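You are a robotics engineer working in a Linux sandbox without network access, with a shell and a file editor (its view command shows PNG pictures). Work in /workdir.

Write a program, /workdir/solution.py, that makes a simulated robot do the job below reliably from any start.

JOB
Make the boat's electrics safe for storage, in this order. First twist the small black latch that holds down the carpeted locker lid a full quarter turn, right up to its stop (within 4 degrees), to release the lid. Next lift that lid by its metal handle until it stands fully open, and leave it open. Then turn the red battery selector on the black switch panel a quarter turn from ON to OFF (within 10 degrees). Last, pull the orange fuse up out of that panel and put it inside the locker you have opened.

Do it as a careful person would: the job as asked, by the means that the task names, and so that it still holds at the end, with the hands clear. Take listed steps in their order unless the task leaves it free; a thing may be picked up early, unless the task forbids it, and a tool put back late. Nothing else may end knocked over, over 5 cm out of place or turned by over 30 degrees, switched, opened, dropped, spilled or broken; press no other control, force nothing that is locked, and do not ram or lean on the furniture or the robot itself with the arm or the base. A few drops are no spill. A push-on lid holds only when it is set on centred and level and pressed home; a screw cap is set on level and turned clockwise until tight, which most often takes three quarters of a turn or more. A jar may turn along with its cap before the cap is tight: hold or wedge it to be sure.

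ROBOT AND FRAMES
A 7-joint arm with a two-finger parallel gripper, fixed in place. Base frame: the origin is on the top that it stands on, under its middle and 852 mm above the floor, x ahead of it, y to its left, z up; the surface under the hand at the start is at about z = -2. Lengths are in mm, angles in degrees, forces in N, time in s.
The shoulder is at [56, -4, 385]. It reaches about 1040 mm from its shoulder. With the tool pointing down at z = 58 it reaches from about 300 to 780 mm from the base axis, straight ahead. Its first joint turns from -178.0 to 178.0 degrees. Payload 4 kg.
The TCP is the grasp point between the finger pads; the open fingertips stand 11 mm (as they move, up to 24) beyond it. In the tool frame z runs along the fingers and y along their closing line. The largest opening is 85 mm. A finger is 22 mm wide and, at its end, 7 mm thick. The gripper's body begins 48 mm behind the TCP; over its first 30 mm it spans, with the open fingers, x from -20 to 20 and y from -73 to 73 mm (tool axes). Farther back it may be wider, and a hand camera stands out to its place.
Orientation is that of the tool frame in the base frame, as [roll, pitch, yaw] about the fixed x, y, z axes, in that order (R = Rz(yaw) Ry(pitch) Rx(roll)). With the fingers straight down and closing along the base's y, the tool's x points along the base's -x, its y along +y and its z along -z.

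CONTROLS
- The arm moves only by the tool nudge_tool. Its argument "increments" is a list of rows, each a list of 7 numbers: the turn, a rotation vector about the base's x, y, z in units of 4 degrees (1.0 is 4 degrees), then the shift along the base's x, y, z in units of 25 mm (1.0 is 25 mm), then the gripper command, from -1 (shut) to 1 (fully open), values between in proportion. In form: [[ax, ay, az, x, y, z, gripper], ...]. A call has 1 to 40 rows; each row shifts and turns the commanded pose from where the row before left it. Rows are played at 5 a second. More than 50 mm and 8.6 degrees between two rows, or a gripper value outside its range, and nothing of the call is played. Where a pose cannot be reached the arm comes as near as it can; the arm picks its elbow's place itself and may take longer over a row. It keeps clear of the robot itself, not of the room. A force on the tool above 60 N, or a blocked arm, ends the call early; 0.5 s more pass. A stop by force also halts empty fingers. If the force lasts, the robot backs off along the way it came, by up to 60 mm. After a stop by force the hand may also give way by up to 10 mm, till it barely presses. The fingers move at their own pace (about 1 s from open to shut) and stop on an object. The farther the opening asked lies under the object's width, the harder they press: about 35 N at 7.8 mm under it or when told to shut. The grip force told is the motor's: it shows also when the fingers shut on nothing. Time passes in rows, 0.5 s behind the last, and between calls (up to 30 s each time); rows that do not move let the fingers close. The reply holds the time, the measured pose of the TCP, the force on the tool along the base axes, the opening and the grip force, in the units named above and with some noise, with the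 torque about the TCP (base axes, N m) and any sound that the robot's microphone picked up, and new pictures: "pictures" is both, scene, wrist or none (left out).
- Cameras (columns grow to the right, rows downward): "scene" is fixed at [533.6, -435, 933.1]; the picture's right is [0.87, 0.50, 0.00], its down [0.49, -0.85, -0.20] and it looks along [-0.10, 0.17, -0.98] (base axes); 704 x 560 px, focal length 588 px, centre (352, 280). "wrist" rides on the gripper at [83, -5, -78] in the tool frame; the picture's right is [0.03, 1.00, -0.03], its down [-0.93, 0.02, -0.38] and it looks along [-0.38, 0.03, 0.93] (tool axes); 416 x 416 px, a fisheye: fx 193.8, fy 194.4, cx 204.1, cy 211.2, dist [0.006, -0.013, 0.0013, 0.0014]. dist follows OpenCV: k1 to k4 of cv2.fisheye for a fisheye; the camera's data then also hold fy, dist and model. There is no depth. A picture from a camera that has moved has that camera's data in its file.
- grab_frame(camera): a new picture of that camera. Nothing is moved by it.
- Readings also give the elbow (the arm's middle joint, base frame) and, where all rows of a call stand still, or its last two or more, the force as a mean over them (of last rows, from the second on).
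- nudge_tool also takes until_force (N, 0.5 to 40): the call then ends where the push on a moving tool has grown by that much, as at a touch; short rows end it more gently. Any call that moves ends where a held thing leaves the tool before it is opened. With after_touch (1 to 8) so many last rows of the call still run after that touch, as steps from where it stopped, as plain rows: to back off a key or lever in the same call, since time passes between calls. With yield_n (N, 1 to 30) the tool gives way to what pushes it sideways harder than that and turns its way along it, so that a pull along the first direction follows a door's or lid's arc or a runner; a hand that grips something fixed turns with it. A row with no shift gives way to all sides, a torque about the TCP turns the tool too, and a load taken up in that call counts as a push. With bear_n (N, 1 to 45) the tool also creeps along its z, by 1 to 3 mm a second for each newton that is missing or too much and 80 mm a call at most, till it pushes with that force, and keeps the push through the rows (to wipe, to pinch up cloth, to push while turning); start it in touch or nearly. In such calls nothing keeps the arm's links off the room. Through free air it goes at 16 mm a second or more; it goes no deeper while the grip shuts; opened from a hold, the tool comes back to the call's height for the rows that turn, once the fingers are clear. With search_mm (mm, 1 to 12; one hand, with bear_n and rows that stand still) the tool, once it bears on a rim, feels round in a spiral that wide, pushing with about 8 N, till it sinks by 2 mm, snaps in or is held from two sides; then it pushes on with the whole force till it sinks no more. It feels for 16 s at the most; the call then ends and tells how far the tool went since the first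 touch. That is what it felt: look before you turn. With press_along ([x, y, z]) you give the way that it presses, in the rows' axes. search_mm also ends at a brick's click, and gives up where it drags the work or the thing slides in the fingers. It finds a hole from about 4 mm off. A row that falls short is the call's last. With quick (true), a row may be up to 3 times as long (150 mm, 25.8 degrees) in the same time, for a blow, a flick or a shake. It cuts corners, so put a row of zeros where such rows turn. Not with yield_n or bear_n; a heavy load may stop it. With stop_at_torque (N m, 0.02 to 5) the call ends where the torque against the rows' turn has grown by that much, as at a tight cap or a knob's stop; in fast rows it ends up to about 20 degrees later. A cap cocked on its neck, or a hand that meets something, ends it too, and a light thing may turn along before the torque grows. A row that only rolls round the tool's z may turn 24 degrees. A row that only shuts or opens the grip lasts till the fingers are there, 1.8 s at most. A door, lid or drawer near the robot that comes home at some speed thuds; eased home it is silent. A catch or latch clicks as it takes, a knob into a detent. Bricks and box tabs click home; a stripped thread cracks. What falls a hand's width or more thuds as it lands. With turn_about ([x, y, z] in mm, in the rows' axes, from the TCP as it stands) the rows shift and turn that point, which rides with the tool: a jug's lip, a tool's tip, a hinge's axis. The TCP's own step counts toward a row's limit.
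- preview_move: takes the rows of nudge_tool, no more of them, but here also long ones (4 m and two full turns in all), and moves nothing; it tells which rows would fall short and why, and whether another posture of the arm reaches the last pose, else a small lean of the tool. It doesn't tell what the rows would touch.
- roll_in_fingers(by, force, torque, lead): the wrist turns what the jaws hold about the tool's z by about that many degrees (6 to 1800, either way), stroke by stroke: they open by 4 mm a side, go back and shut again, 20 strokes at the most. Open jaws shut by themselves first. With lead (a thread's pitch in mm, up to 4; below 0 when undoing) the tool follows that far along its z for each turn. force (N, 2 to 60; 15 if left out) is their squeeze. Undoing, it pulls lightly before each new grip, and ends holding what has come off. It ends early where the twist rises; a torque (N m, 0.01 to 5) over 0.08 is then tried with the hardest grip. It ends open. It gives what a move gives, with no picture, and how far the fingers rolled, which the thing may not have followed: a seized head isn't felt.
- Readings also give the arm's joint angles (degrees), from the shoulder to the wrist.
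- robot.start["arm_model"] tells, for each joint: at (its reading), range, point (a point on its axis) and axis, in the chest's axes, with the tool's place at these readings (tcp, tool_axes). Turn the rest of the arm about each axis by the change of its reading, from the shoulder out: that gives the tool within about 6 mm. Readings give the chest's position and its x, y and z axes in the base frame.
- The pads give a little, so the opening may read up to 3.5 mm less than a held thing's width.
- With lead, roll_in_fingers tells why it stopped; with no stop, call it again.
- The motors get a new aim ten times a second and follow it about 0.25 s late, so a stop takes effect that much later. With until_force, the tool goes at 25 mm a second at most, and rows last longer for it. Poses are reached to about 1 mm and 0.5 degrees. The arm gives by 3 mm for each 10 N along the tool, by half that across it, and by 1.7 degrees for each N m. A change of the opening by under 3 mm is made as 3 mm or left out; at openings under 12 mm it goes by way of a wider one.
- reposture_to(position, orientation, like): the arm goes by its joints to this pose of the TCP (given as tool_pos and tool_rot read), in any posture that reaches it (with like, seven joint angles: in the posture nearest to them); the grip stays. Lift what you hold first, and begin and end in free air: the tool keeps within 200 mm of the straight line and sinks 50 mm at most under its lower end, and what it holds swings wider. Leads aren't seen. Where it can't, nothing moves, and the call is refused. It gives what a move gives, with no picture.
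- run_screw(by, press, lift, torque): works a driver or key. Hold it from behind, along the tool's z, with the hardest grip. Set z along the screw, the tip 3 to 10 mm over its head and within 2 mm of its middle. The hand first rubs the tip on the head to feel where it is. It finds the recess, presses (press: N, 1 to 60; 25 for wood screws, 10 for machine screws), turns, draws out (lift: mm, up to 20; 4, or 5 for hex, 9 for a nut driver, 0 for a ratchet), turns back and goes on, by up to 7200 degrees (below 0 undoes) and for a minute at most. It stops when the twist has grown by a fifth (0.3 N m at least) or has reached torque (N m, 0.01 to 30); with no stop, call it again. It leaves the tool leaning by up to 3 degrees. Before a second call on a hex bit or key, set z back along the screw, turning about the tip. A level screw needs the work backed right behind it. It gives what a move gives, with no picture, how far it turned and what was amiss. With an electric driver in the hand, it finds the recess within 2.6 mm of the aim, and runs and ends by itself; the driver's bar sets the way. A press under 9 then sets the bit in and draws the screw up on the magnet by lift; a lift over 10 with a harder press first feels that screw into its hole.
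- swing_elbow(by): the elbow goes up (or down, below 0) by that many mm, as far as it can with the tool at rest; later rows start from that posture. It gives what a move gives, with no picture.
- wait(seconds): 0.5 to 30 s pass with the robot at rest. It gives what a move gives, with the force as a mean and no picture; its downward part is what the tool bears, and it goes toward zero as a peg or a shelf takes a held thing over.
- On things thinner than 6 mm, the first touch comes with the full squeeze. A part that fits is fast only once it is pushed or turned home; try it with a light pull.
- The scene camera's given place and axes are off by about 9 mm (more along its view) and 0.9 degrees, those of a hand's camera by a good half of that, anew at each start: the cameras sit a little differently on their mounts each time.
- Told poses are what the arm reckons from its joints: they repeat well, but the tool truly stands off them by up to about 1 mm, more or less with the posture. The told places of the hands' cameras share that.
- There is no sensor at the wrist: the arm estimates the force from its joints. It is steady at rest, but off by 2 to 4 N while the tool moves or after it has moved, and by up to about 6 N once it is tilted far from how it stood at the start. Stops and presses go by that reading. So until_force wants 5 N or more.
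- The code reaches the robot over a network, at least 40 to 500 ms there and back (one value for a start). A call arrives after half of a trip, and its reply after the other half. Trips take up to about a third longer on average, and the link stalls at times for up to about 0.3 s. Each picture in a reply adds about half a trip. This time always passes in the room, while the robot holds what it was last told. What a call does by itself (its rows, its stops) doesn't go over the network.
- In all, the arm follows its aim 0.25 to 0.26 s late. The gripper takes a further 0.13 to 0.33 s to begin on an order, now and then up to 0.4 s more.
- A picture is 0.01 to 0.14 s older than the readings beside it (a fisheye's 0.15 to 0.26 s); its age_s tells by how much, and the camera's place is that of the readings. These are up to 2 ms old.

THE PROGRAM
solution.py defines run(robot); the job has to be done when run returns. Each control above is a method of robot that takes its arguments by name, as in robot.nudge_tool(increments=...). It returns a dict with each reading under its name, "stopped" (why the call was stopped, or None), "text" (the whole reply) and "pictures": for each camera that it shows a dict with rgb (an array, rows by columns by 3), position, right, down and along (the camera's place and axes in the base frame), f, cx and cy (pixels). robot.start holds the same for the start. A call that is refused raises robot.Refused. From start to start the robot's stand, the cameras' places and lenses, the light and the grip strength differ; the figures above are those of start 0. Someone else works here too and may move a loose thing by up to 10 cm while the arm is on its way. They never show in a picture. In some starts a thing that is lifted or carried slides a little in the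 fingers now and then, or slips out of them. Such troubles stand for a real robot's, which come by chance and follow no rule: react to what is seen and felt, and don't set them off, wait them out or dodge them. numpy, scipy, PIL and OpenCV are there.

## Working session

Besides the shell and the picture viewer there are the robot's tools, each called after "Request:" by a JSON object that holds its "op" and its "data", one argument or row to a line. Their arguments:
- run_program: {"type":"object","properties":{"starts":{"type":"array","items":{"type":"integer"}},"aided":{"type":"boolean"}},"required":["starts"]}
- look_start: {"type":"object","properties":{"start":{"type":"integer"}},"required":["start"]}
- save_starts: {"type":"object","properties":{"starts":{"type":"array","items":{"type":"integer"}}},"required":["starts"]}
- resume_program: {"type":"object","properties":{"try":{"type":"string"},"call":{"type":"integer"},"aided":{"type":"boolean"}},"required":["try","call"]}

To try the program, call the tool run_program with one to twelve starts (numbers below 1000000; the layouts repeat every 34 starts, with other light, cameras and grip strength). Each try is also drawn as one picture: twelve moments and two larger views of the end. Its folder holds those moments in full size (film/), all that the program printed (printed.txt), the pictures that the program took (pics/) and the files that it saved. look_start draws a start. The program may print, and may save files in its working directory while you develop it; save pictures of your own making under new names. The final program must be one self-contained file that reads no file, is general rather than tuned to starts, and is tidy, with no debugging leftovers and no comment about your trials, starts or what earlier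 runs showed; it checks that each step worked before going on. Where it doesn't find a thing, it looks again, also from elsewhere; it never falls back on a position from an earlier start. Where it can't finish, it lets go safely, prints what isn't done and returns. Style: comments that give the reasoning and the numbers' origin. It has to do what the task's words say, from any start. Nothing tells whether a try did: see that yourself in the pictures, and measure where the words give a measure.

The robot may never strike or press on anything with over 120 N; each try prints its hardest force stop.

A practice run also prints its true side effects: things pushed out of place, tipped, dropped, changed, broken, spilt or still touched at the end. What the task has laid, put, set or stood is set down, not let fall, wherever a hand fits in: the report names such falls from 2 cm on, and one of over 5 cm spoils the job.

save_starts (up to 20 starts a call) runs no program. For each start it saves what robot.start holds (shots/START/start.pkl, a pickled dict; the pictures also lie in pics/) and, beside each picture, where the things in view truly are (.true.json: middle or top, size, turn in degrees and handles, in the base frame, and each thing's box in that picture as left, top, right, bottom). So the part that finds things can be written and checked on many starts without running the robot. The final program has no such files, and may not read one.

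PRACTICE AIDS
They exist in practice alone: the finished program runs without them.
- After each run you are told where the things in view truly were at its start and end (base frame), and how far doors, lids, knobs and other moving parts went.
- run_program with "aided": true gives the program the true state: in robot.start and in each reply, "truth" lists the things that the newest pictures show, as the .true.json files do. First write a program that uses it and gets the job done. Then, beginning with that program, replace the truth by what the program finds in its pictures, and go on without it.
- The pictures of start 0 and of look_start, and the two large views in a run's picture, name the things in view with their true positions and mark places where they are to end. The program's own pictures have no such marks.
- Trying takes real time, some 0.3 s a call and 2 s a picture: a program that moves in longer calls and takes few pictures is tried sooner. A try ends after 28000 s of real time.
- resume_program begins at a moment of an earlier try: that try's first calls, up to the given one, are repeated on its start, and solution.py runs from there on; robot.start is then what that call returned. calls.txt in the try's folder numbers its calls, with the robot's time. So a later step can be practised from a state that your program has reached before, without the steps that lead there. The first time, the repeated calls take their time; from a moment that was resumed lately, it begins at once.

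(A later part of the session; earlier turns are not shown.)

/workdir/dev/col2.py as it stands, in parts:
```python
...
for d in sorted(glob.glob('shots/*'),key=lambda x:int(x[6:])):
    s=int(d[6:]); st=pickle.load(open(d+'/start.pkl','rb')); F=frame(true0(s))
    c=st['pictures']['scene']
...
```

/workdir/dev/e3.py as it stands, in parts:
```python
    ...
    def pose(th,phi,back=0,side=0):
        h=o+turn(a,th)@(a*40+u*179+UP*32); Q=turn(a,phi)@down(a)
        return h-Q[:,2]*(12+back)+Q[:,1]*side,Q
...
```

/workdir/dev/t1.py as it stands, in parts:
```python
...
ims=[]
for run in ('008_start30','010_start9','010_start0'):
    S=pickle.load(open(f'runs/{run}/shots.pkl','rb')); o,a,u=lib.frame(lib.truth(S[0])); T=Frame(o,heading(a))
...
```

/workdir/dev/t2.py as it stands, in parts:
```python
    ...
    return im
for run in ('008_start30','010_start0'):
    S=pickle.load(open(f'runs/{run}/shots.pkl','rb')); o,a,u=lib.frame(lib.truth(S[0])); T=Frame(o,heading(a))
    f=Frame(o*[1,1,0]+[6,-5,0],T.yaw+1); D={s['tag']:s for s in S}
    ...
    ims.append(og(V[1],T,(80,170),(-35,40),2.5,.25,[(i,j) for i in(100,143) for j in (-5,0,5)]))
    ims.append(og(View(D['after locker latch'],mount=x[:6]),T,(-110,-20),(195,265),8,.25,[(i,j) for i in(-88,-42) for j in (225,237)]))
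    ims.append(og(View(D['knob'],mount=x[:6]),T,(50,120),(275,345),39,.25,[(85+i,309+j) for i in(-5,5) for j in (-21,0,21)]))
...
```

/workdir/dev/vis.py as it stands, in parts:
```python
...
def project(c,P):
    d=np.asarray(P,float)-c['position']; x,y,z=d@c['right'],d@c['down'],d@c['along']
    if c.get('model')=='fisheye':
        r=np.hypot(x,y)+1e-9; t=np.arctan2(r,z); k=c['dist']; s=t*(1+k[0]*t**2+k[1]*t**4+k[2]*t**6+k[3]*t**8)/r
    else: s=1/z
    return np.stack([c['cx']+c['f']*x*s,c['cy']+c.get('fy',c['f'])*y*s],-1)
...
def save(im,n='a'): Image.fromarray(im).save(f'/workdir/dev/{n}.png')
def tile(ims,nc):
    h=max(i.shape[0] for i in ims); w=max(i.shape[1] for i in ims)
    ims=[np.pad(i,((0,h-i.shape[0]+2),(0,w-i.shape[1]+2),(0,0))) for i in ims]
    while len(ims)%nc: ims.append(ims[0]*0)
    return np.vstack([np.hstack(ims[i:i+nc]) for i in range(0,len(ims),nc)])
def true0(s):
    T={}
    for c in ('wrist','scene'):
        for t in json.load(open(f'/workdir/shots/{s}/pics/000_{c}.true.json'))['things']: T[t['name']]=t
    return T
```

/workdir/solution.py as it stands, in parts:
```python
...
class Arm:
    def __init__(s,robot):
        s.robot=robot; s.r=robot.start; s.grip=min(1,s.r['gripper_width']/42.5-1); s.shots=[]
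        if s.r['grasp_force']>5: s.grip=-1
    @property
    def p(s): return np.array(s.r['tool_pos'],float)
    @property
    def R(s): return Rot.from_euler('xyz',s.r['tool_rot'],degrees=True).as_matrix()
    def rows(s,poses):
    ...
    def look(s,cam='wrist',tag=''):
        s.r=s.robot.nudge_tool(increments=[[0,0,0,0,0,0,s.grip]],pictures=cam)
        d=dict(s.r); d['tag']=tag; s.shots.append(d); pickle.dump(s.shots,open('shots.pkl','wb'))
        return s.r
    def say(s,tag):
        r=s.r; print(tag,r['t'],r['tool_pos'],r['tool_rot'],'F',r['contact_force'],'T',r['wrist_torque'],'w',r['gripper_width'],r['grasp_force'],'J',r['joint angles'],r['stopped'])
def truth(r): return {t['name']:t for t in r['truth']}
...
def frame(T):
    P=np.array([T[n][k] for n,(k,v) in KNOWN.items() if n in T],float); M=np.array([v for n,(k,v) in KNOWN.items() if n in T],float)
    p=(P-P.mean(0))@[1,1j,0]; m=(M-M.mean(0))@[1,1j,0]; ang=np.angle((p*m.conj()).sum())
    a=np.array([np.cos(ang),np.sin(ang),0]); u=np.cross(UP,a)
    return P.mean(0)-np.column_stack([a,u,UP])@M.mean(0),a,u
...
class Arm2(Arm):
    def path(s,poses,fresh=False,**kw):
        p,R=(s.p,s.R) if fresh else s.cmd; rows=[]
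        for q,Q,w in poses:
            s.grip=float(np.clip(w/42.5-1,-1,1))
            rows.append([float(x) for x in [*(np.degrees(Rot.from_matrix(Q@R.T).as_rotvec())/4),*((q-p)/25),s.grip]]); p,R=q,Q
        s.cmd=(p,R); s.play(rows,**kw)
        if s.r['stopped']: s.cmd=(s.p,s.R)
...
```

View /workdir/dev/a.png

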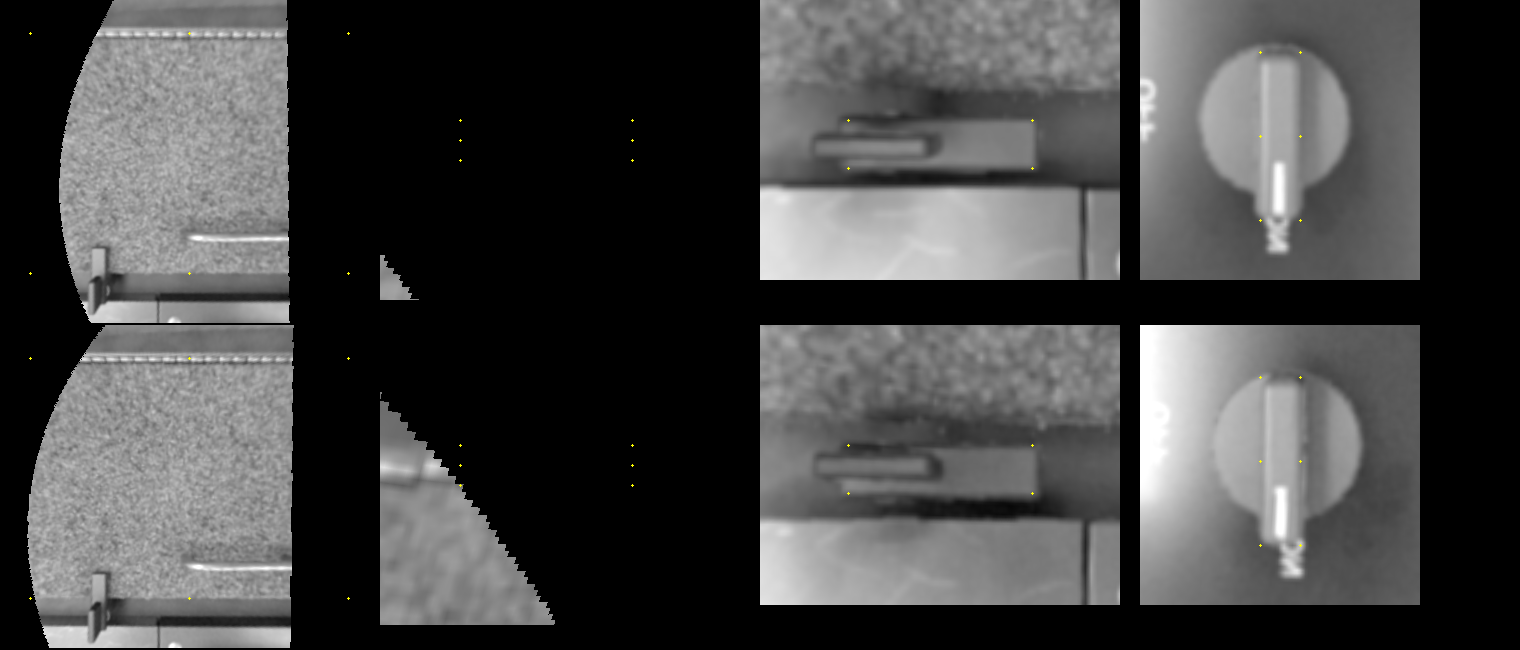

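```bash
cd /workdir; cat > dev/main.py <<'E'
"""Make the boat's electrics safe: latch, locker lid, battery selector, fuse.

The work is planned in the boat's frame: its origin is the middle of the lid's
hinge, x runs along the hinge, y from the hinge over the lid to the switch
panel, and z is up. That frame is found anew from the pictures and by touch.
Units are mm, degrees and N.
"""
import cv2
import numpy as np
from scipy.optimize import least_squares
from scipy.spatial.transform import Rotation

X, Y, Z = np.eye(3)


def vec(*values):
    return np.array(values, float)


def rectangle(x0, x1, y0, y1, z, bright=0):
    """The four sides of a level rectangle, as marks for match()."""
    corners = [(x0, y0, z), (x1, y0, z), (x1, y1, z), (x0, y1, z)]
    return [(corners[i - 1], corners[i], bright) for i in range(4)]


# The robot, from its description and its arm model.
OPEN = 85                     # largest opening of the jaws
CAMERA_OUT = 83               # the wrist camera sits this far along the tool's x
SHOULDER = vec(60, 0, 385)
WRIST_BACK = 309.5            # from the TCP back to the centre of the wrist
WRIST_REACH = 727             # shoulder to wrist, just short of a straight elbow

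# How the boat's fittings are built, measured in rectified wrist pictures.
# These places only say where to look: each part is then measured where it is.
LATCH_NEAR = vec(-80, 231, 0)
SELECTOR_NEAR = vec(85, 309, 0)
FUSE_NEAR = vec(105, 465, 0)
HANDLE_NEAR = vec(40, 179, 32)
LOCKER_NEAR = vec(0, 110, -18)
LID_TOP, LID_UNDERSIDE, PLATE_TOP, LOCKER_FLOOR = 2.5, -16.5, -4, -168
KNOB_MIDDLE = 26              # half height of the selector and the seated fuse
LID_STOP = 100                # the lid's angle when it stands fully open
BAR_RADIUS = 4                # of the handle
FUSE_WIDTH, FUSE_LENGTH = 16, 24
CRUISE = 85                   # TCP height that clears the tallest knob by 2 cm

# Marks by which a part is known, in its own frame: (from, to, bright). A mark
# is an edge where bright is 0, else a bright line of about that half width.
LID_MARKS = [((-135, 0, LID_TOP), (135, 0, LID_TOP), 3),
             ((-135, 216, LID_TOP), (-95, 216, LID_TOP), 0),
             ((-65, 216, LID_TOP), (135, 216, LID_TOP), 0),
             ((-143, 15, LID_TOP), (-143, 205, LID_TOP), 0),
             ((143, 15, LID_TOP), (143, 205, LID_TOP), 0)]
HANDLE_MARKS = [((-41, 0, 0), (41, 0, 0), 5)]
LATCH_MARKS = rectangle(-6, 6, -38, 8, 8) + rectangle(-3, 3, -14, 10, 26)
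SELECTOR_MARKS = [((0, 7, 39), (0, 19, 39), 3)]
LOCKER_MARKS = rectangle(-133, 133, -93, 93, 0, 3)

RED, ORANGE = (-25, 22), (22, 62)     # hue ranges after white balance


class Trouble(Exception):
    """A step cannot be finished."""


# ---------------------------------------------------------------- geometry

def turn(axis, degrees):
    return Rotation.from_rotvec(axis * np.radians(degrees)).as_matrix()


def heading(v):
    return np.degrees(np.arctan2(v[1], v[0]))


def wrap(degrees):
    return (degrees + 180) % 360 - 180


def down(yaw):
    """Tool axes with the fingers straight down and the tool's x at this yaw."""
    return turn(Z, yaw) @ np.diag([1.0, -1, -1])


def tool_axes(reply):
    return Rotation.from_euler('xyz', reply['tool_rot'], degrees=True).as_matrix()


def tip_reach(opening):
    """How far the tips stand beyond the TCP: the fingers swing on 57.5 mm
    links, which gives the 11 mm (open) to 24 mm (shut) of the description."""
    return np.sqrt(57.5 ** 2 - (opening / 2 - 5.5) ** 2) - 33


def in_reach(position, axes, *_):
    return np.linalg.norm(position - axes[:, 2] * WRIST_BACK - SHOULDER) <= WRIST_REACH


class Frame:
    """A level frame, given by its origin and yaw in the base frame."""

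    def __init__(self, origin, yaw):
        self.origin, self.yaw, self.axes = origin, yaw, turn(Z, yaw)

    def at(self, x, y, z):
        return self.origin + np.stack(np.broadcast_arrays(x, y, z), -1) @ self.axes.T

    def local(self, point):
        return (point - self.origin) @ self.axes

    def child(self, place, yaw=0):
        return Frame(self.at(*place), self.yaw + yaw)


# ------------------------------------------------------------------ vision

class View:
    """One picture with its camera. `mount` corrects the camera's told pose by
    a shift (mm) and a turn (degrees) in the camera's own axes."""

    def __init__(self, reply, camera, mount=(0,) * 6):
        self.lens = reply['pictures'][camera]
        self.fisheye = self.lens.get('model') == 'fisheye'
        self.centre = vec(self.lens['cx'], self.lens['cy'])
        self.focal = vec(self.lens['f'], self.lens.get('fy', self.lens['f']))
        self.remount(mount)
        rgb = cv2.GaussianBlur(np.float32(self.lens['rgb']), (0, 0), 0.6)
        grey = rgb.mean(2)
        self.clear = np.ones(grey.shape, bool)
        if camera == 'wrist':
            # Leave out the lens's dark rim (over 56 degrees off its axis) and
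            # the fingers, whose tips lie at a slope of 0.65 from the camera.
            rays = self.rays(np.stack(np.indices(grey.shape)[::-1], -1))
            in_tool = rays @ tool_axes(reply)
            self.clear = ((rays @ self.axes[:, 2] > np.cos(np.radians(56)))
                          & (-in_tool[..., 0] < 0.6 * in_tool[..., 2]))
        # Differences of log brightness don't depend on the light.
        self.shade = np.where(self.clear, np.log(grey + 10), np.float32('nan'))
        # The boat is mostly grey, so its median tint is the camera's cast.
        exposed = self.clear & (grey > 10) & (grey < 240)
        rgb /= np.median(rgb[exposed] / grey[exposed, None], 0)
        hue, saturation, value = cv2.split(cv2.cvtColor(rgb / 255, cv2.COLOR_RGB2HSV))
        self.hue = wrap(hue)
        self.vivid = (saturation > 0.28) & (saturation * value > 0.09)

    def remount(self, mount):
        told = np.column_stack([self.lens[key] for key in ('right', 'down', 'along')])
        self.eye = self.lens['position'] + told @ mount[:3]
        self.axes = told @ Rotation.from_rotvec(np.radians(mount[3:6])).as_matrix()

    def distortion(self, angle):
        return 1 + np.polyval([*self.lens['dist'][::-1], 0], np.minimum(angle, 1.3) ** 2)

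    def pixels(self, points):
        p = (points - self.eye) @ self.axes
        scale = 1 / p[..., 2]
        if self.fisheye:
            radius = np.hypot(p[..., 0], p[..., 1]) + 1e-9
            angle = np.arctan2(radius, p[..., 2])
            scale = angle * self.distortion(angle) / radius
        return self.centre + self.focal * p[..., :2] * scale[..., None]

    def rays(self, pixels):
        xy = (pixels - self.centre) / self.focal
        depth = np.ones_like(xy[..., :1])
        if self.fisheye:
            angle = radius = np.linalg.norm(xy, axis=-1, keepdims=True) + 1e-9
            for _ in range(5):
                angle = radius / self.distortion(angle)
            depth = radius / np.tan(angle)
        rays = np.concatenate([xy, depth], -1) @ self.axes.T
        return rays / np.linalg.norm(rays, axis=-1, keepdims=True)

    def ground(self, pixels, height):
        """Where the pixels' rays meet the level plane at this height."""
        rays = self.rays(pixels)
        return self.eye + rays * (height - self.eye[2]) / np.minimum(rays[..., 2:], -1e-3)

    def sample(self, points):
        """Log brightness at a grid of points; NaN where they aren't in view."""
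        return cv2.remap(self.shade, np.float32(self.pixels(points)), None,
                         cv2.INTER_LINEAR, borderValue=np.nan)

    def blobs(self, hues):
        """The pixels of each patch of a colour that lies wholly in view. The
        convex hull fills in glare and markings."""
        mask = np.uint8(self.vivid & (self.hue > hues[0]) & (self.hue < hues[1]))
        mask = cv2.morphologyEx(mask, cv2.MORPH_CLOSE, np.ones((3, 3), np.uint8))
        found = []
        for contour in cv2.findContours(mask, cv2.RETR_LIST, cv2.CHAIN_APPROX_SIMPLE)[0]:
            if cv2.contourArea(contour, oriented=True) < -20:     # outer contours only
                inside = cv2.fillConvexPoly(mask * 0, cv2.convexHull(contour), 1) > 0
                if self.clear[inside].all():
                    found.append(np.argwhere(inside)[:, ::-1])
        return found


class Patch:
    """A blob laid on a level plane, as the ellipse with the same moments."""

    def __init__(self, view, blob, height):
        points = view.ground(blob, height)
        spread, directions = np.linalg.eigh(np.cov(points[:, :2].T))
        self.centre = points.mean(0)
        self.width, self.length = 4 * np.sqrt(np.abs(spread))
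        self.yaw = heading(directions[:, 1])

    # Blur and slanted views make the 42 mm disc and the 16 x 24 mm fuse look larger.
    def fits_selector(self):
        return self.width > 32 and self.length < 65

    def fits_fuse(self):
        return 11 < self.width < 27 and self.length < 42


def find_panel(view, level):
    """The boat's frame, roughly, from a red disc and an orange spot at the
    right distance from each other; None if there is no such pair."""
    reds, oranges = ([Patch(view, blob, level + KNOB_MIDDLE) for blob in view.blobs(hues)]
                     for hues in (RED, ORANGE))
    span = FUSE_NEAR - SELECTOR_NEAR
    best, boat = 0.12, None       # a tenth is what a poor height guess can cost
    for red in filter(Patch.fits_selector, reds):
        for orange in filter(Patch.fits_fuse, oranges):
            seen = orange.centre - red.centre
            error = abs(np.linalg.norm(seen) / np.linalg.norm(span) - 1)
            if error < best:
                middle = Frame(red.centre + seen / 2, heading(seen) - heading(span))
                best, boat = error, middle.child(-SELECTOR_NEAR - span / 2 - Z * KNOB_MIDDLE)
    return boat


def carpet_matches(first, second, plane, slack):
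    """Pixel pairs that show the same bit of carpet in two views. `plane` is a
    1 mm grid on the lid; 32 mm squares of it are sought within `slack` mm."""
    one, two = (cv2.GaussianBlur(m, (5, 5), 1) - cv2.GaussianBlur(m, (15, 15), 4)
                for m in (first.sample(plane), second.sample(plane)))
    pairs = []
    for r in range(30, plane.shape[0] - 62, 16):
        for c in range(30, plane.shape[1] - 62, 16):
            square = np.s_[r:r + 32, c:c + 32]
            if np.isnan(one[square] + two[square]).any():
                continue
            around = np.nan_to_num(two[r - slack:r + 32 + slack, c - slack:c + 32 + slack])
            likeness = cv2.matchTemplate(around, one[square], cv2.TM_CCOEFF_NORMED)
            likeness = cv2.resize(likeness, None, fx=5, fy=5, interpolation=cv2.INTER_CUBIC)
            _, peak, _, where = cv2.minMaxLoc(likeness)
            if peak > 0.5:
                dx, dy = (vec(*where) - 2) / 5 - slack
                point = plane[r + 16, c + 16]
                shift = dx * (plane[0, 1] - plane[0, 0]) + dy * (plane[1, 0] - plane[0, 0])
                pairs.append((first.pixels(point), second.pixels(point + shift)))
    return np.reshape(pairs, (-1, 2, 2))


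def calibrate(views, boat):
    """The wrist camera's told pose is some 5 mm and 0.5 degrees off, too much
    for a 6 mm fin. The error turns with the hand, so views of the flat carpet
    at different yaws agree only with the right mount and carpet height.
    Returns both, or None if the views cannot be made to agree."""
    guess = np.r_[np.zeros(6), boat.origin[2] + LID_TOP]
    x, y = np.meshgrid(np.arange(-165, 166), np.arange(-15, 240))

    def gaps(values):
        for view in views:
            view.remount(values)
        return np.vstack([a.ground(p[:, 0], values[6]) - b.ground(p[:, 1], values[6])
                          for a, b, p in matches])[:, :2]

    def residuals(values):
        return np.r_[gaps(values).ravel() / 0.5, values[:3] / 5, values[3:6] / 0.5]

    for slack, loss in ((30, 'soft_l1'), (4, 'cauchy')):
        plane = boat.at(x, y, guess[6] - boat.origin[2])
        matches = [(a, b, carpet_matches(a, b, plane, slack))
                   for i, a in enumerate(views) for b in views[:i]]
        guess = least_squares(residuals, guess, loss=loss).x
        agreeing = np.linalg.norm(gaps(guess), axis=1) < 1
    print('#cal', guess.round(1), agreeing.sum(), len(agreeing))
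    if agreeing.sum() < max(20, len(agreeing) / 2):
        return None
    return guess[:6], guess[6]


def match(views, marks, origins, yaw):
    """How well a part's marks show at each of the origins, from 0 to 1."""
    axes, total, weights = turn(Z, yaw), 0, 0
    for start, end, bright in marks:
        along = axes @ (vec(*end) - start)
        length = np.linalg.norm(along)
        side = np.cross(Z, along) / length * (bright or 1)
        points = origins[:, None] + np.linspace(start, end, int(min(length / 2, 40))) @ axes.T
        for view in views:
            left, right = view.sample(points + side), view.sample(points - side)
            contrast = view.sample(points) - np.maximum(left, right) if bright else left - right
            # Contrast saturates, so that one glint cannot outvote an outline.
            mean = np.nan_to_num(np.tanh(contrast / (0.5 if bright else 0.2))).mean(1)
            # Noise along a mark averages out with the root of its length.
            total = total + np.sqrt(length) * (mean if bright else np.abs(mean))
            weights += np.sqrt(length)
    return total / weights


def locate(views, marks, near, window, yaws):
    """The frame within `window` mm of `near`, and turned from it by one of the
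    evenly spaced `yaws`, where the marks show best, and its match()."""
    yaw_step = yaws[1] - yaws[0] if len(yaws) > 1 else 0
    for step in (1, 0.25):
        grid = np.arange(-window, window + step / 2, step)
        origins = near.at(*np.meshgrid(grid, grid), 0).reshape(-1, 3)
        scores = np.array([match(views, marks, origins, near.yaw + yaw) for yaw in yaws])
        i, j = np.unravel_index(scores.argmax(), scores.shape)
        near = Frame(origins[j], near.yaw + yaws[i])
        window, yaws = min(window, 1), np.unique(np.linspace(-yaw_step, yaw_step, 9))
    return near, scores.max()


def triangulate_fuse(first, second):
    """Places where two views agree on an orange thing of the fuse's size."""
    for one in first.blobs(ORANGE):
        for two in second.blobs(ORANGE):
            a, b = first.rays(one.mean(0)), second.rays(two.mean(0))
            s, t = np.linalg.lstsq(np.column_stack([a, -b]), second.eye - first.eye, rcond=None)[0]
            p, q = first.eye + s * a, second.eye + t * b
            if (s > 0 and np.linalg.norm(p - q) < 5 and Patch(first, one, p[2]).fits_fuse()
                    and Patch(second, two, p[2]).fits_fuse()):
                yield Patch(second, two, (p[2] + q[2]) / 2)


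# --------------------------------------------------------------------- arm

class Arm:
    """Moves by absolute poses: (position, axes, opening) in the base frame."""

    def __init__(self, robot):
        self.robot, self.reply, self.opening = robot, robot.start, OPEN
        self.aim = self.position, self.axes

    @property
    def position(self):
        return vec(*self.reply['tool_pos'])

    @property
    def axes(self):
        return tool_axes(self.reply)

    @property
    def width(self):
        return self.reply['gripper_width']

    def follow(self, poses, **options):
        """Play one row for each pose. False if the arm stopped on the way."""
        rows = []
        for position, axes, self.opening in poses:
            spin = np.degrees(Rotation.from_matrix(axes @ self.aim[1].T).as_rotvec())
            shift = position - self.aim[0]
            rows.append(np.r_[spin / 4, shift / 25, 2 * self.opening / OPEN - 1].tolist())
            self.aim = position, axes
        for i in range(0, len(rows), 40):
            self.reply = self.robot.nudge_tool(increments=rows[i:i + 40], **options)
            if self.reply['stopped']:
                self.aim = self.position, self.axes
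                return False
        return True

    def move(self, position, axes=None, step=30, **options):
        """Go straight. Starting from the measured pose takes out the arm's lag."""
        start, turned = self.aim = self.position, self.axes
        spin = Rotation.from_matrix((turned if axes is None else axes) @ turned.T).as_rotvec()
        n = 1 + int(max(np.linalg.norm(position - start) / step,
                        np.degrees(np.linalg.norm(spin)) / 7))
        return self.follow([(start + (position - start) * k,
                             Rotation.from_rotvec(spin * k).as_matrix() @ turned, self.opening)
                            for k in np.arange(1, n + 1) / n], **options)

    def rise(self, height):
        return self.position[2] > height - 2 or self.move(vec(*self.position[:2], height))

    def travel(self, position, yaw):
        """Go up, round the shoulder and down, with the fingers pointing down.
        False if the tool does not arrive."""
        if not self.rise(position[2]):
            return False
        self.aim = self.position, self.axes
        here, there = self.position - SHOULDER, position - SHOULDER
        # The last joint reads about the tool's yaw less the arm's bearing:
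        # keeping that within half a turn keeps the joint off its limits.
        joint = self.reply['joint angles'][6]
        start = vec(np.hypot(*here[:2]), heading(here),
                    joint + wrap(heading(self.axes[:, 0]) - heading(here) - joint))
        end = vec(np.hypot(*there[:2]), heading(there), wrap(yaw - heading(there)))
        out, swing, roll = end - start
        n = 1 + int(max(np.hypot(out, np.radians(swing) * max(start[0], end[0])) / 35,
                        abs(swing + roll) / 7))
        poses = [(SHOULDER + turn(Z, bearing) @ vec(radius, 0, here[2]),
                  down(bearing + twist), self.opening)
                 for radius, bearing, twist in np.linspace(start, end, n + 1)[1:]]
        return (self.follow(poses) and self.move(position, down(yaw))
                and np.linalg.norm(self.position - position) < 5)

    def feel_down(self, lowest):
        """Sink until something is touched. The force reading drifts by nearly
        the 5 N asked, so a touch counts only when it comes twice at one height."""
        last = np.inf
        for _ in range(6):
            if self.move(vec(*self.position[:2], lowest), step=2, until_force=5):
                return False
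            if abs(last - self.position[2]) < 1.5:
                return True
            last = self.position[2]
        return False

    def jaws(self, opening):
        self.follow([(*self.aim, opening)])

    def picture(self, cameras):
        """A still row first: a picture is up to 0.26 s older than its pose."""
        self.follow([(*self.aim, self.opening)], pictures=cameras)
        return self.reply


# --------------------------------------------------------- the lid's path

# A hand that pinches the handle turns with the lid and is out of reach before
# the lid balances. So one finger is hooked under the bar instead. While the
# lid is heavy the finger is rolled to bear on its stiff edge; as the lid gets
# light it rolls onto its back, and the other finger passes over the lid's
# edge. The rows keep that finger and the knuckles clear of lid and handle legs.
#             lid lean skew roll depth opening gap
HOOK = np.array([[0, 44, 24, 70, 11, 85, 1.5],
                 [5, 44, 24, 70, 11, 85, -1],
                 [20, 45, 24, 69, 11, 85, -1],
                 [45, 46, 24, 68, 11, 85, -1],
                 [60, 59, 24, 62, 9, 85, 0],
                 [64, 64, 19, 48, 10.5, 82, 0],
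                 [67, 69, 14, 35, 12, 78, 0],
                 [70, 75, 7, 17, 17, 69, 0],
                 [73, 81, 0, 0, 22, 60, 0],
                 [79, 91, 0, 0, 18, 38, 0],
                 [86, 91, 0, 0, 11, 38, 0],
                 [91, 91, 0, 0, 11, 38, 0],
                 [LID_STOP, LID_STOP, 0, 0, 11, 38, 0]])
STEEPEST_HOOK = 106           # leaning further, the finger binds between bar and lid


def hook_pose(boat, bar, lid, lean, skew, roll, depth, opening, gap):
    """The pose with the +y finger under the handle, the lid being at angle
    `lid`. The tool leans from the lid's normal about the hinge, is skewed
    sideways and rolled; its tip is `depth` past the bar and `gap` under it."""
    leaning = turn(X, -lean)
    axes = leaning @ turn(Y, -skew) @ down(0) @ turn(Z, roll)
    to_bar = leaning @ -Y
    back = vec(0, opening / 2 + 7, tip_reach(opening) - depth)
    # Corners of the finger's section: the 22 x 7 mm pad and its narrower backing.
    corners = vec((11, 0, 0), (-11, 0, 0), (7.5, 6, 0), (-7.5, 6, 0))
    stand_off = BAR_RADIUS + gap + (corners @ axes.T @ to_bar).max()
    lifted = boat.axes @ turn(X, lid)
    return boat.origin + lifted @ (bar - to_bar * stand_off - axes @ back), lifted @ axes, opening


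def hook_keys(boat, bar):
    """HOOK in steps of at most 2.5 degrees of lid and 4 of roll. The tool leans
    further where that brings it in reach; the list ends where that won't do."""
    keys = [HOOK[0]]
    for start, end in zip(HOOK, HOOK[1:]):
        n = int(np.ceil(max(4, (end[0] - start[0]) / (2.5 if end[0] <= 60 else 1))))
        for key in np.linspace(start, end, n + 1)[1:]:
            while not in_reach(*hook_pose(boat, bar, *key)):
                key[1] += 0.1
                if key[1] > STEEPEST_HOOK:
                    return keys
            keys.append(key)
    return keys


def press_pose(boat, lid, lean, x, y, z):
    """The pose with the -y fingertip at (x, y, z) of the lid, leaning at least
    by `lean` and as much more as the reach asks."""
    opening = HOOK[-1, 5]
    tip = boat.at(*turn(X, lid) @ vec(x, y, z))
    for more in np.arange(0, 45, 0.1):
        axes = boat.axes @ turn(X, lid - lean - more) @ down(0)
        position = tip - axes @ vec(0, -opening / 2, tip_reach(opening))
        if in_reach(position, axes):
            break
    return position, axes, opening


# --------------------------------------------------------------------- job

class Job:
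    def __init__(self, robot):
        self.arm = Arm(robot)
        self.mount = np.zeros(6)
        self.boat = self.bar = self.locker = None

    def hover(self, place, yaw):
        """Bring the TCP to a place and yaw of the boat's frame."""
        if not self.arm.travel(self.boat.at(*place), self.boat.yaw + yaw):
            raise Trouble(f"the arm did not get there ({self.arm.reply['stopped']})")

    def look(self, x, y, yaw, height=CRUISE):
        """A wrist view with the camera straight over (x, y) of the boat."""
        self.hover(vec(x, y, height) - turn(Z, yaw) @ X * CAMERA_OUT, yaw)
        return View(self.arm.picture('wrist'), 'wrist', self.mount)

    # Finding the boat

    def find_boat(self):
        """Spot the panel from afar and confirm it from close by. If it is
        hidden, swing the arm aside, which also gives the wrist a new view.
        The panel is about level with the robot's foot, at z = 0."""
        home = self.arm.position
        for swing in (0, -25, 25, -50, 50):
            if swing:
                spot = turn(Z, swing) @ home
                self.arm.travel(spot, heading(spot))
                self.arm.picture('both')
            reply = self.arm.reply
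            for camera in ('scene', 'wrist'):
                self.boat = find_panel(View(reply, camera), 0)
                if self.boat:
                    view = self.look(*(SELECTOR_NEAR + FUSE_NEAR)[:2] / 2, 0, 150)
                    self.boat = find_panel(view, 0)
                    if self.boat:
                        return view
        raise Trouble('the switch panel is nowhere to be seen')

    def survey(self):
        """Fix the camera's mount, the hinge, the handle and the boat's height."""
        panel = self.find_boat()
        for shift in (0, 20, -20):
            views = [self.look(x + shift, y, yaw, height + shift) for x, y, yaw, height
                     in ((40, 150, 0, 110), (-40, 150, -180, 110), (0, 110, -90, 130))]
            result = calibrate(views, self.boat)
            if result is None:
                continue
            self.mount, lid_top = result
            panel.remount(self.mount)
            rough = find_panel(panel, lid_top - LID_TOP)
            if rough is None:
                continue
            boat, lid_seen = locate(views, LID_MARKS, rough, 12, np.arange(-2, 2.1, 0.5))
            handle, handle_seen = locate(views, HANDLE_MARKS, boat.child(HANDLE_NEAR), 15, [0])
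            print('#lid', round(lid_seen, 2), round(handle_seen, 2), boat.local(handle.origin).round(1))
            if lid_seen > 0.1 and handle_seen > 0.15:
                self.boat, self.bar = boat, boat.local(handle.origin)
                return self.feel_height(views[0])
        raise Trouble('the locker lid and its handle were not recognised')

    def feel_height(self, view):
        """No turn of the hand shows how high its camera sits. A touch on the
        bare plate beside the latch does, and corrects boat and mount alike."""
        x, y, _ = LATCH_NEAR + Y * 55
        self.arm.jaws(30)
        height = PLATE_TOP + tip_reach(30)
        self.hover((x, y, height + 25), -90)
        expected = self.boat.origin[2] + height
        if not self.arm.feel_down(expected - 25):
            raise Trouble('the deck plate was not felt where it was seen')
        error = Z * (self.arm.position[2] - expected)
        self.boat = self.boat.child(error)
        self.mount[:3] += error @ view.axes

    # Latch and selector

    def see_latch(self, yaw, height):
        """The latch's pivot and its angle from shut, or None. The camera is
        over the middle of the tongue, as it lies at the hand's yaw."""
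        view = self.look(*(LATCH_NEAR + turn(Z, yaw) @ X * 15)[:2], yaw, height)
        latch, seen = locate([view], LATCH_MARKS, self.boat.child(LATCH_NEAR), 8,
                             np.arange(-9, 100, 3))
        print('#latch', round(seen, 2), self.boat.local(latch.origin).round(1), round(latch.yaw - self.boat.yaw, 1))
        if seen > 0.3:
            return self.boat.local(latch.origin), latch.yaw - self.boat.yaw
        return None

    def see_selector(self, yaw, height):
        """The selector's pivot, from its disc (top at z = 22), and its angle
        from ON, from its white mark; or None. OFF is printed 90 degrees
        anticlockwise from ON."""
        view = self.look(*SELECTOR_NEAR[:2], yaw, height)
        for blob in view.blobs(RED):
            disc = Patch(view, blob, self.boat.origin[2] + 22)
            pivot = self.boat.local(disc.centre) * (1, 1, 0)
            if disc.fits_selector() and np.linalg.norm(pivot - SELECTOR_NEAR) < 30:
                knob, seen = locate([view], SELECTOR_MARKS, self.boat.child(pivot), 0,
                                    np.arange(-45, 136, 3))
                print('#sel', round(seen, 2), pivot.round(1), round(knob.yaw - self.boat.yaw, 1))
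                if seen > 0.2:
                    return pivot, knob.yaw - self.boat.yaw
        return None

    def twist(self, pivot, angle, top, thickness, length):
        """Pinch an upright bar from above and turn it anticlockwise from `angle`
        to its stop at 90 degrees. True if that stop was felt."""
        arm, boat = self.arm, self.boat
        grasp = pivot + Z * (top + 11)        # the tips then cover its top 13 mm
        arm.jaws(30)
        self.hover(grasp + Z * 25, angle - 90)
        position, at_stop = boat.at(*grasp), False
        if arm.move(position, step=5, until_force=8):
            arm.jaws(0)
            gripped, reached = arm.width, -np.inf
            sweep = [*np.arange(angle, 82, 4)[1:], 82] if angle < 82 else [angle]
            while abs(gripped - thickness) < 3 and sweep[-1] < 102 and not at_stop:
                if not arm.follow([(position, down(boat.yaw - 90 + a), 0) for a in sweep]):
                    break
                # A bar that lags behind the hand prises the pads apart.
                lag = np.degrees((arm.width - gripped) / length)
                before, reached = reached, wrap(heading(arm.axes[:, 0]) - boat.yaw + 90) - lag
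                print('#tw', sweep[-1], round(reached, 1), round(lag, 1), arm.reply['wrist_torque'][2])
                at_stop = reached > 87 and reached - before < 1.5
                sweep = [sweep[-1] + 3]
            arm.jaws(25)
        arm.rise(boat.origin[2] + CRUISE)
        return at_stop

    def quarter_turn(self, name, see, tolerance, **bar):
        """Look, turn, and look again, until stop and picture both say it's done."""
        at_stop, yaw, turns = False, -90, 0
        for height in (0, 0, 20, 10, 35, 0, 20, 10):      # new heights move the glare
            found = see(yaw, CRUISE + height)
            if found is None:
                continue
            if at_stop and abs(found[1] - 90) < tolerance:
                return
            if turns == 3:
                break
            at_stop, yaw, turns = self.twist(*found, **bar), 0, turns + 1
        raise Trouble(f'the {name} was not seen and felt to reach its stop')

    def release_latch(self):
        self.quarter_turn('latch', self.see_latch, 4, top=26, thickness=6, length=22)

    def switch_off(self):
        self.quarter_turn('selector', self.see_selector, 8, top=39, thickness=11, length=22)

    # Lid

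    def lift_lid(self):
        """Hook the handle and swing the lid up. Returns the angle at which the
        lid was felt to stop, or None."""
        arm, boat = self.arm, self.boat
        bar = self.bar + X * 2        # the skewed finger's middle between the legs
        keys = hook_keys(boat, bar)
        poses = [hook_pose(boat, bar, *key) for key in keys]
        inside, axes, _ = poses[0]
        outside = inside - axes[:, 2] * 25
        arm.jaws(OPEN)
        if not (arm.move(outside + Z * 50, axes) and arm.move(outside, axes, until_force=10)):
            return None
        # 25 N is four times the lid's weight at the handle: beyond it, it is held.
        if not (arm.move(inside, axes, step=3, until_force=8)
                and arm.follow(poses[1:], until_force=25)):
            # Lower it again the way it came, rather than let it fall.
            nearest = np.argmin([np.linalg.norm(pose[0] - arm.position) for pose in poses])
            arm.follow(poses[nearest::-1])
            arm.move(outside, axes, step=5)
            return None
        print('#hook', keys[-1][:2].round(1))
        return self.seat_lid(*keys[-1][:2])

    def seat_lid(self, lid, lean):
        """Draw the hook out, so that the other finger comes to lie on the lid
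        right behind the handle, and ease the lid against its stop with that."""
        arm, boat = self.arm, self.boat

        def fingertip():
            return boat.local(arm.position + arm.axes @ vec(0, -arm.width / 2, tip_reach(arm.width)))

        spot = vec(self.bar[0], self.bar[1] + 13, LID_UNDERSIDE)
        start, end = (lid, lean, *turn(X, -lid) @ fingertip()), (lid - 1, lean, *spot)
        arm.follow([press_pose(boat, *key) for key in np.linspace(start, end, 9)[1:]])
        felt, lid = None, lid - 1
        for force in (5, 8, 12):      # a stiff hinge may end the first push early
            if arm.follow([press_pose(boat, angle, lean, *spot) for angle
                           in np.arange(lid + 0.5, LID_STOP + 4, 0.5)], until_force=force):
                break
            lid = heading(fingertip()[1:]) - heading(spot[1:])
            print('#seat', force, round(lid, 1))
            if lid > LID_STOP - 1.5:
                felt = lid
                break
        arm.move(arm.position - arm.axes[:, 2] * 15, step=5)
        arm.move(arm.position + boat.axes @ turn(X, LID_STOP) @ vec(0, 35, -4), step=8)
        return felt

    def open_lid(self):
        for _ in range(3):
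            felt = self.lift_lid()
            # Straighten up well in front of the lid and over its edge.
            self.arm.rise(self.boat.origin[2] + 120)
            self.arm.move(self.boat.at(20, 150, 250), down(self.boat.yaw))
            for height in (170, 200):
                view = self.look(*LOCKER_NEAR[:2] + (0, 10), 0, height)
                locker, seen = locate([view], LOCKER_MARKS, self.boat.child(LOCKER_NEAR), 10, [0])
                print('#locker', round(seen, 2), self.boat.local(locker.origin).round(1))
                if seen > 0.3:
                    if felt is None:
                        raise Trouble('the lid is up, but its stop was not felt')
                    self.locker = self.boat.local(locker.origin)
                    return
        raise Trouble('the lid did not come up')

    # Fuse

    def find_fuse(self, near):
        """Look for the fuse round `near`, then over locker, plate and panel."""
        spots = [near[:2], self.locker[:2], (0, 280), (0, 430), (-170, 430), (-170, 250), (150, 280)]
        for i, spot in enumerate(spots):
            for _ in range(3):
                # The hand keeps clear of the raised lid and of what stands behind the panel.
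                x, y = spot[0], np.clip(spot[1], 105, FUSE_NEAR[1])
                height = CRUISE + (60 if i else 10)
                found = list(triangulate_fuse(self.look(x - 50, y, 0, height), self.look(x, y, 0, height)))
                if not found:
                    break
                fuse = min(found, key=lambda f: np.linalg.norm(self.boat.local(f.centre)[:2] - spot))
                before, spot = spot, self.boat.local(fuse.centre)[:2]
                print('#fuse', self.boat.local(fuse.centre).round(1), round(fuse.width, 1), round(fuse.length, 1))
                if np.linalg.norm(spot - before) < 12:    # seen from above: its outline is true
                    return fuse
        raise Trouble('the fuse is nowhere to be seen')

    def holding(self):
        return self.arm.opening == 0 and self.arm.width > FUSE_WIDTH / 2

    def pick_fuse(self, fuse):
        arm = self.arm
        place = self.boat.local(fuse.centre)
        arm.jaws(36)
        self.hover((*place[:2], CRUISE), -90)
        if arm.move(self.boat.at(*place[:2], 44), step=5, until_force=8):
            arm.jaws(0)
            arm.move(arm.position + Z * 30, step=3)
        arm.rise(self.boat.origin[2] + CRUISE)
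        return self.holding()

    def put_fuse(self):
        arm, boat = self.arm, self.boat
        x, y, _ = self.locker + (-45, 5, 0)
        if arm.travel(boat.at(x, y, LOCKER_FLOOR + 55), boat.yaw) and self.holding():
            arm.feel_down(boat.origin[2] + LOCKER_FLOOR + 15)
        arm.jaws(36)
        arm.move(arm.position + Z * 30, step=8)
        arm.rise(boat.origin[2] + CRUISE)

    def stow_fuse(self):
        near = FUSE_NEAR
        for _ in range(3):
            fuse = self.find_fuse(near)
            if self.boat.local(fuse.centre)[2] < -100:
                return
            if self.pick_fuse(fuse):
                self.put_fuse()
            near = self.boat.local(self.arm.position)


def run(robot):
    job = Job(robot)
    steps = [('find the locker and the panel', job.survey),
             ('turn the latch', job.release_latch),
             ('open the lid', job.open_lid),
             ('turn the battery selector off', job.switch_off),
             ('put the fuse in the locker', job.stow_fuse)]
    for i, (_, step) in enumerate(steps):
        try:
            step()
        except (Trouble, robot.Refused) as reason:
            print(f"Stopped: {reason}. Not done: {'; '.join(name for name, _ in steps[i:])}.")
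            return
    print('Done: latch released, lid open, battery off, fuse in the locker.')
E
cat > dev/wrap.py <<'E'


# ---- dev wrapper
import pickle as _pk, builtins as _b, traceback as _tb
_LOG=[]; _CALLS=[]; _JOB=[]
def print(*a):
    s=' '.join(map(str,a)); _LOG.append((len(_CALLS),s))
    if not s.startswith('#'): _b.print(s)
class _Rec:
    def __init__(s,r): s.r=r; s.start=r.start; s.Refused=r.Refused
    def __getattr__(s,n):
        def f(**k):
            rep=getattr(s.r,n)(**k); _CALLS.append((n,k,dict(rep))); return rep
        return f
_run=run; _init=Job.__init__
def _i(s,r): _init(s,r); _JOB.append(s)
Job.__init__=_i
def run(robot):
    try: _run(_Rec(robot))
    except Exception: _b.print(_tb.format_exc()[-700:])
    j=_JOB[0]
    _pk.dump(dict(start=dict(robot.start),calls=_CALLS,log=_LOG,boat=j.boat and (j.boat.origin,j.boat.yaw),mount=j.mount,bar=j.bar),open('rec.pkl','wb'))
E
cat dev/main.py dev/wrap.py > solution.py
cat > dev/t3.py <<'E'
import sys,glob,time; sys.path.insert(0,'dev')
import vis,pickle,lib
from main import *
np.set_printoptions(precision=1,suppress=True,linewidth=150)
bad=0
for d in glob.glob('shots/*'):
    s=int(d[6:]); st=pickle.load(open(d+'/start.pkl','rb')); o,a,u=lib.frame(vis.true0(s)); T=Frame(o,heading(a))
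    f=find_panel(View(st,'scene'),0)
    if f is None or np.linalg.norm(T.local(f.at(*SELECTOR_NEAR))-SELECTOR_NEAR)>45: print('bad',s)
for run in ('008_start30','010_start9','010_start0'):
    S=pickle.load(open(f'runs/{run}/shots.pkl','rb')); o,a,u=lib.frame(lib.truth(S[0])); T=Frame(o,heading(a)); D={s['tag']:s for s in S}
    f=Frame(o*[1,1,0]+[6,-5,0],T.yaw+1)
    V=[View(s,'wrist') for s in S[2:5]]; t=time.time(); m,z=calibrate(V,f); T.origin[2]=f.origin[2]=z-2.5
    def rep(n,r): print(n,T.local(r[0].origin),round(r[0].yaw-T.yaw,2),round(r[1],2),round(time.time()-t,1))
    rep('lid',locate(V,LID_MARKS,f,12,np.arange(-2,2.1,.5)))
    rep('handle',locate(V,HANDLE_MARKS,T.child(HANDLE_NEAR),15,[0]))
    for k in('c3','after locker latch'): rep('latch',locate([View(D[k],'wrist',m)],LATCH_MARKS,T.child(LATCH_NEAR),8,np.arange(-9,100,3)))
    for k in('knob','after battery switch'): rep('sel',locate([View(D[k],'wrist',m)],SELECTOR_MARKS,T.child(SELECTOR_NEAR),0,np.arange(-45,136,3)))
    for k in('c1','locker'): rep('locker',locate([View(D[k],'wrist',m)],LOCKER_MARKS,T.child(LOCKER_NEAR),10,[0]))
    print(hook_keys(T,HANDLE_NEAR)[-1],len(hook_keys(T,HANDLE_NEAR)))
E
python dev/t3.py
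```

```text
#cal [ 7.1 -7.8 -1.6  0.2  0.1  0.6 -7.8] 58 68
lid [-4.3 -0.1  0. ] 0.12 0.22 0.6
handle [ 37. 180.  32.] 0.0 0.71 0.6
latch [-81.2 231.    0. ] 1.5 0.65 0.8
latch [-80.2 232.    0. ] 88.5 0.81 0.9
sel [ 85. 309.   0.] 0.0 0.75 1.0
sel [ 85. 309.   0.] 90.75 0.85 1.0
locker [  4.  110.3 -18. ] 0.0 -0.03 1.0
locker [  6.7 116.8 -18. ] 0.0 0.27 1.1
[100.  103.5   0.    0.   11.   38.    0. ] 70
#cal [ 0.1 -5.1 -1.5 -0.7 -0.  -0.1  3.6] 48 52
lid [-15.2   0.2   0. ] 0.25 0.17 0.5
handle [ 37.3 180.5  32. ] 0.0 0.59 0.5
latch [-81.  230.8   0. ] 1.5 0.66 0.7
latch [-79.2 232.2   0. ] 89.25 0.79 0.9
sel [ 85. 309.   0.] 0.75 0.69 0.9
sel [ 85. 309.   0.] 88.5 0.76 0.9
locker [ -5.  109.2 -18. ] 0.0 -0.02 1.0
locker [  7.  117.2 -18. ] 0.0 0.19 1.0
[ 88.  104.5   0.    0.   11.   38.    0. ] 58
#cal [-2.8  1.   0.5 -0.2 -0.1 -0.4 -3.3] 79 83
lid [6.  0.4 0. ] 0.38 0.26 0.6
handle [ 37.5 180.2  32. ] 0.0 0.71 0.6
latch [-81.  231.5   0. ] 1.5 0.65 0.7
latch [-79.5 232.3   0. ] 90.0 0.75 0.9
sel [ 85. 309.   0.] -1.5 0.74 0.9
sel [ 85. 309.   0.] 87.0 0.82 1.0
locker [  4.5 100.3 -18. ] 0.0 0.03 1.0
locker [  7.8 117.  -18. ] 0.0 0.32 1.1
[ 93.  104.8   0.    0.   11.   38.    0. ] 63
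```

```bash
cd /workdir; cat > dev/t4.py <<'E'
import sys,glob,time; sys.path.insert(0,'dev')
import vis,pickle,lib
from main import *
ims=[]
def og(v,T,ar,ur,z,res,dots=(),gam=.7):
    A,U=np.meshgrid(np.arange(*ar,res),np.arange(*ur,res)); im=np.nan_to_num(np.exp(v.sample(T.at(A,U,z)))-10).clip(0)
    im=np.uint8(np.clip((im/255)**gam*280,0,255)); im=np.dstack([im]*3)
    for a_,u_ in dots: cv2.circle(im,(int((a_-ar[0])/res+.5),int((u_-ur[0])/res+.5)),1,(255,255,0),-1)
    return im
if __name__=='__main__':
  for run in ('008_start30','010_start0'):
    S=pickle.load(open(f'runs/{run}/shots.pkl','rb')); o,a,u=lib.frame(lib.truth(S[0])); T=Frame(o,heading(a)); D={s['tag']:s for s in S}
    f=Frame(o*[1,1,0]+[6,-5,0],T.yaw+1)
    V=[View(s,'wrist') for s in S[2:5]]; m,z=calibrate(V,f); T.origin[2]=z-2.5
    v=View(D['locker'],'wrist',m)
    ims.append(og(v,T,(-170,170),(-10,240),-18,.8,[(i,j) for i in(-140,0,140) for j in (10,110,210)]))
    for c in(14,206):
        U=np.arange(c-14,c+14.); print(np.round(np.nanmean(v.sample(T.at(np.arange(-50,100.)[None],U[:,None],-18)),1),1),U[0])
    A=np.arange(122,150.); print(np.round(np.nanmean(v.sample(T.at(A[:,None],np.arange(50,170.)[None],-18)),1),1),A[0])
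  vis.save(vis.tile(ims,2))
E
python dev/t4.py
```

```text
#cal [ 7.1 -7.8 -1.6  0.2  0.1  0.6 -7.8] 58 68
[4.4 4.2 3.9 3.7 3.5 3.5 3.5 3.9 4.3 4.7 4.8 4.8 4.7 4.6 4.6 4.6 4.6 4.5
 4.5 4.5 4.5 4.5 4.5 4.5 4.5 4.5 4.5 4.5] 0.0
[4.1 4.1 4.1 4.1 4.  4.  4.  4.  4.  4.  4.  4.  4.  4.  4.1 4.4 4.8 5.
 5.  4.9 4.7 4.6 4.6 4.6 4.6 4.6 4.5 4.5] 192.0
[4.5 4.5 4.5 4.5 4.5 4.5 4.5 4.4 4.4 4.4 4.4 4.4 4.4 4.5 4.5 4.5 4.6 4.8
 4.9 4.8 4.5 4.3 4.2 4.2 4.3 4.3 4.3 4.3] 122.0
#cal [-2.8  1.   0.5 -0.2 -0.1 -0.4 -3.3] 79 83
[3.6 3.5 3.4 3.3 3.3 3.3 3.4 3.7 4.2 4.5 4.7 4.7 4.6 4.6 4.5 4.5 4.5 4.5
 4.4 4.3 4.3 4.3 4.3 4.4 4.4 4.4 4.4 4.4] 0.0
[4.  4.  4.  4.  4.  4.  4.  4.  4.  4.  4.  3.9 3.9 3.8 3.9 4.  4.5 4.8
 4.9 4.8 4.5 4.4 4.4 4.4 4.4 4.4 4.4 4.4] 192.0
[4.4 4.4 4.4 4.4 4.4 4.4 4.4 4.3 4.3 4.2 4.2 4.2 4.3 4.3 4.3 4.3 4.3 4.4
 4.7 4.8 4.6 4.3 4.1 4.1 4.1 4.1 4.2 4.2] 122.0
```

View /workdir/dev/a.png

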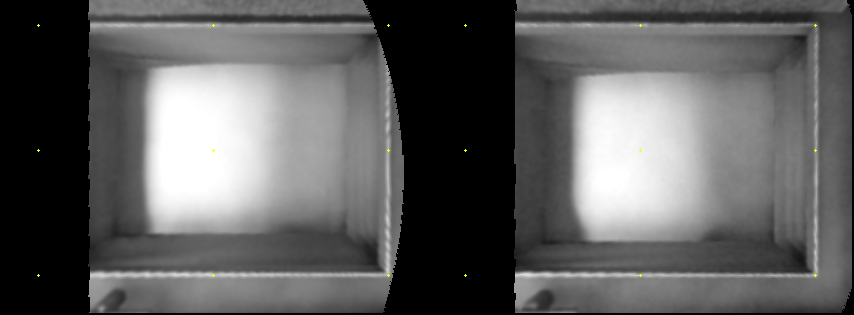

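```bash
cd /workdir; sed -i 's/rectangle(-133, 133, -93, 93, 0, 3)/rectangle(-140, 140, -100, 100, 0, 4)/' dev/main.py; cat dev/main.py dev/wrap.py > solution.py
cat > dev/rep.py <<'E'
import sys,glob,pickle; sys.path.insert(0,'/workdir/dev')
import lib,numpy as np
from main import Frame,heading,wrap
np.set_printoptions(precision=1,suppress=True,linewidth=170)
def load(d):
    R=pickle.load(open(d+'/rec.pkl','rb')); R['T']=None
    if 'truth' in R['start']:
        o,a,u=lib.frame(lib.truth(R['start'])); R['T']=Frame(o,heading(a))
    R['B']=R['boat'] and Frame(*R['boat']); return R
if __name__=='__main__':
  for d in sorted(glob.glob(f'/workdir/runs/{sys.argv[1]}*')):
    R=load(d); T=R['T']; print('==',d[14:],len(R['calls']),R['calls'][-1][2]['t'])
    if T and R['B']: print('frame err',T.local(R['B'].origin),round(wrap(R['B'].yaw-T.yaw),2))
    print(' | '.join(s[1:] for i,s in R['log'] if len(sys.argv)<3 or s[1:].split()[0] in sys.argv[2:]))
E
```

```text
(no output)
```

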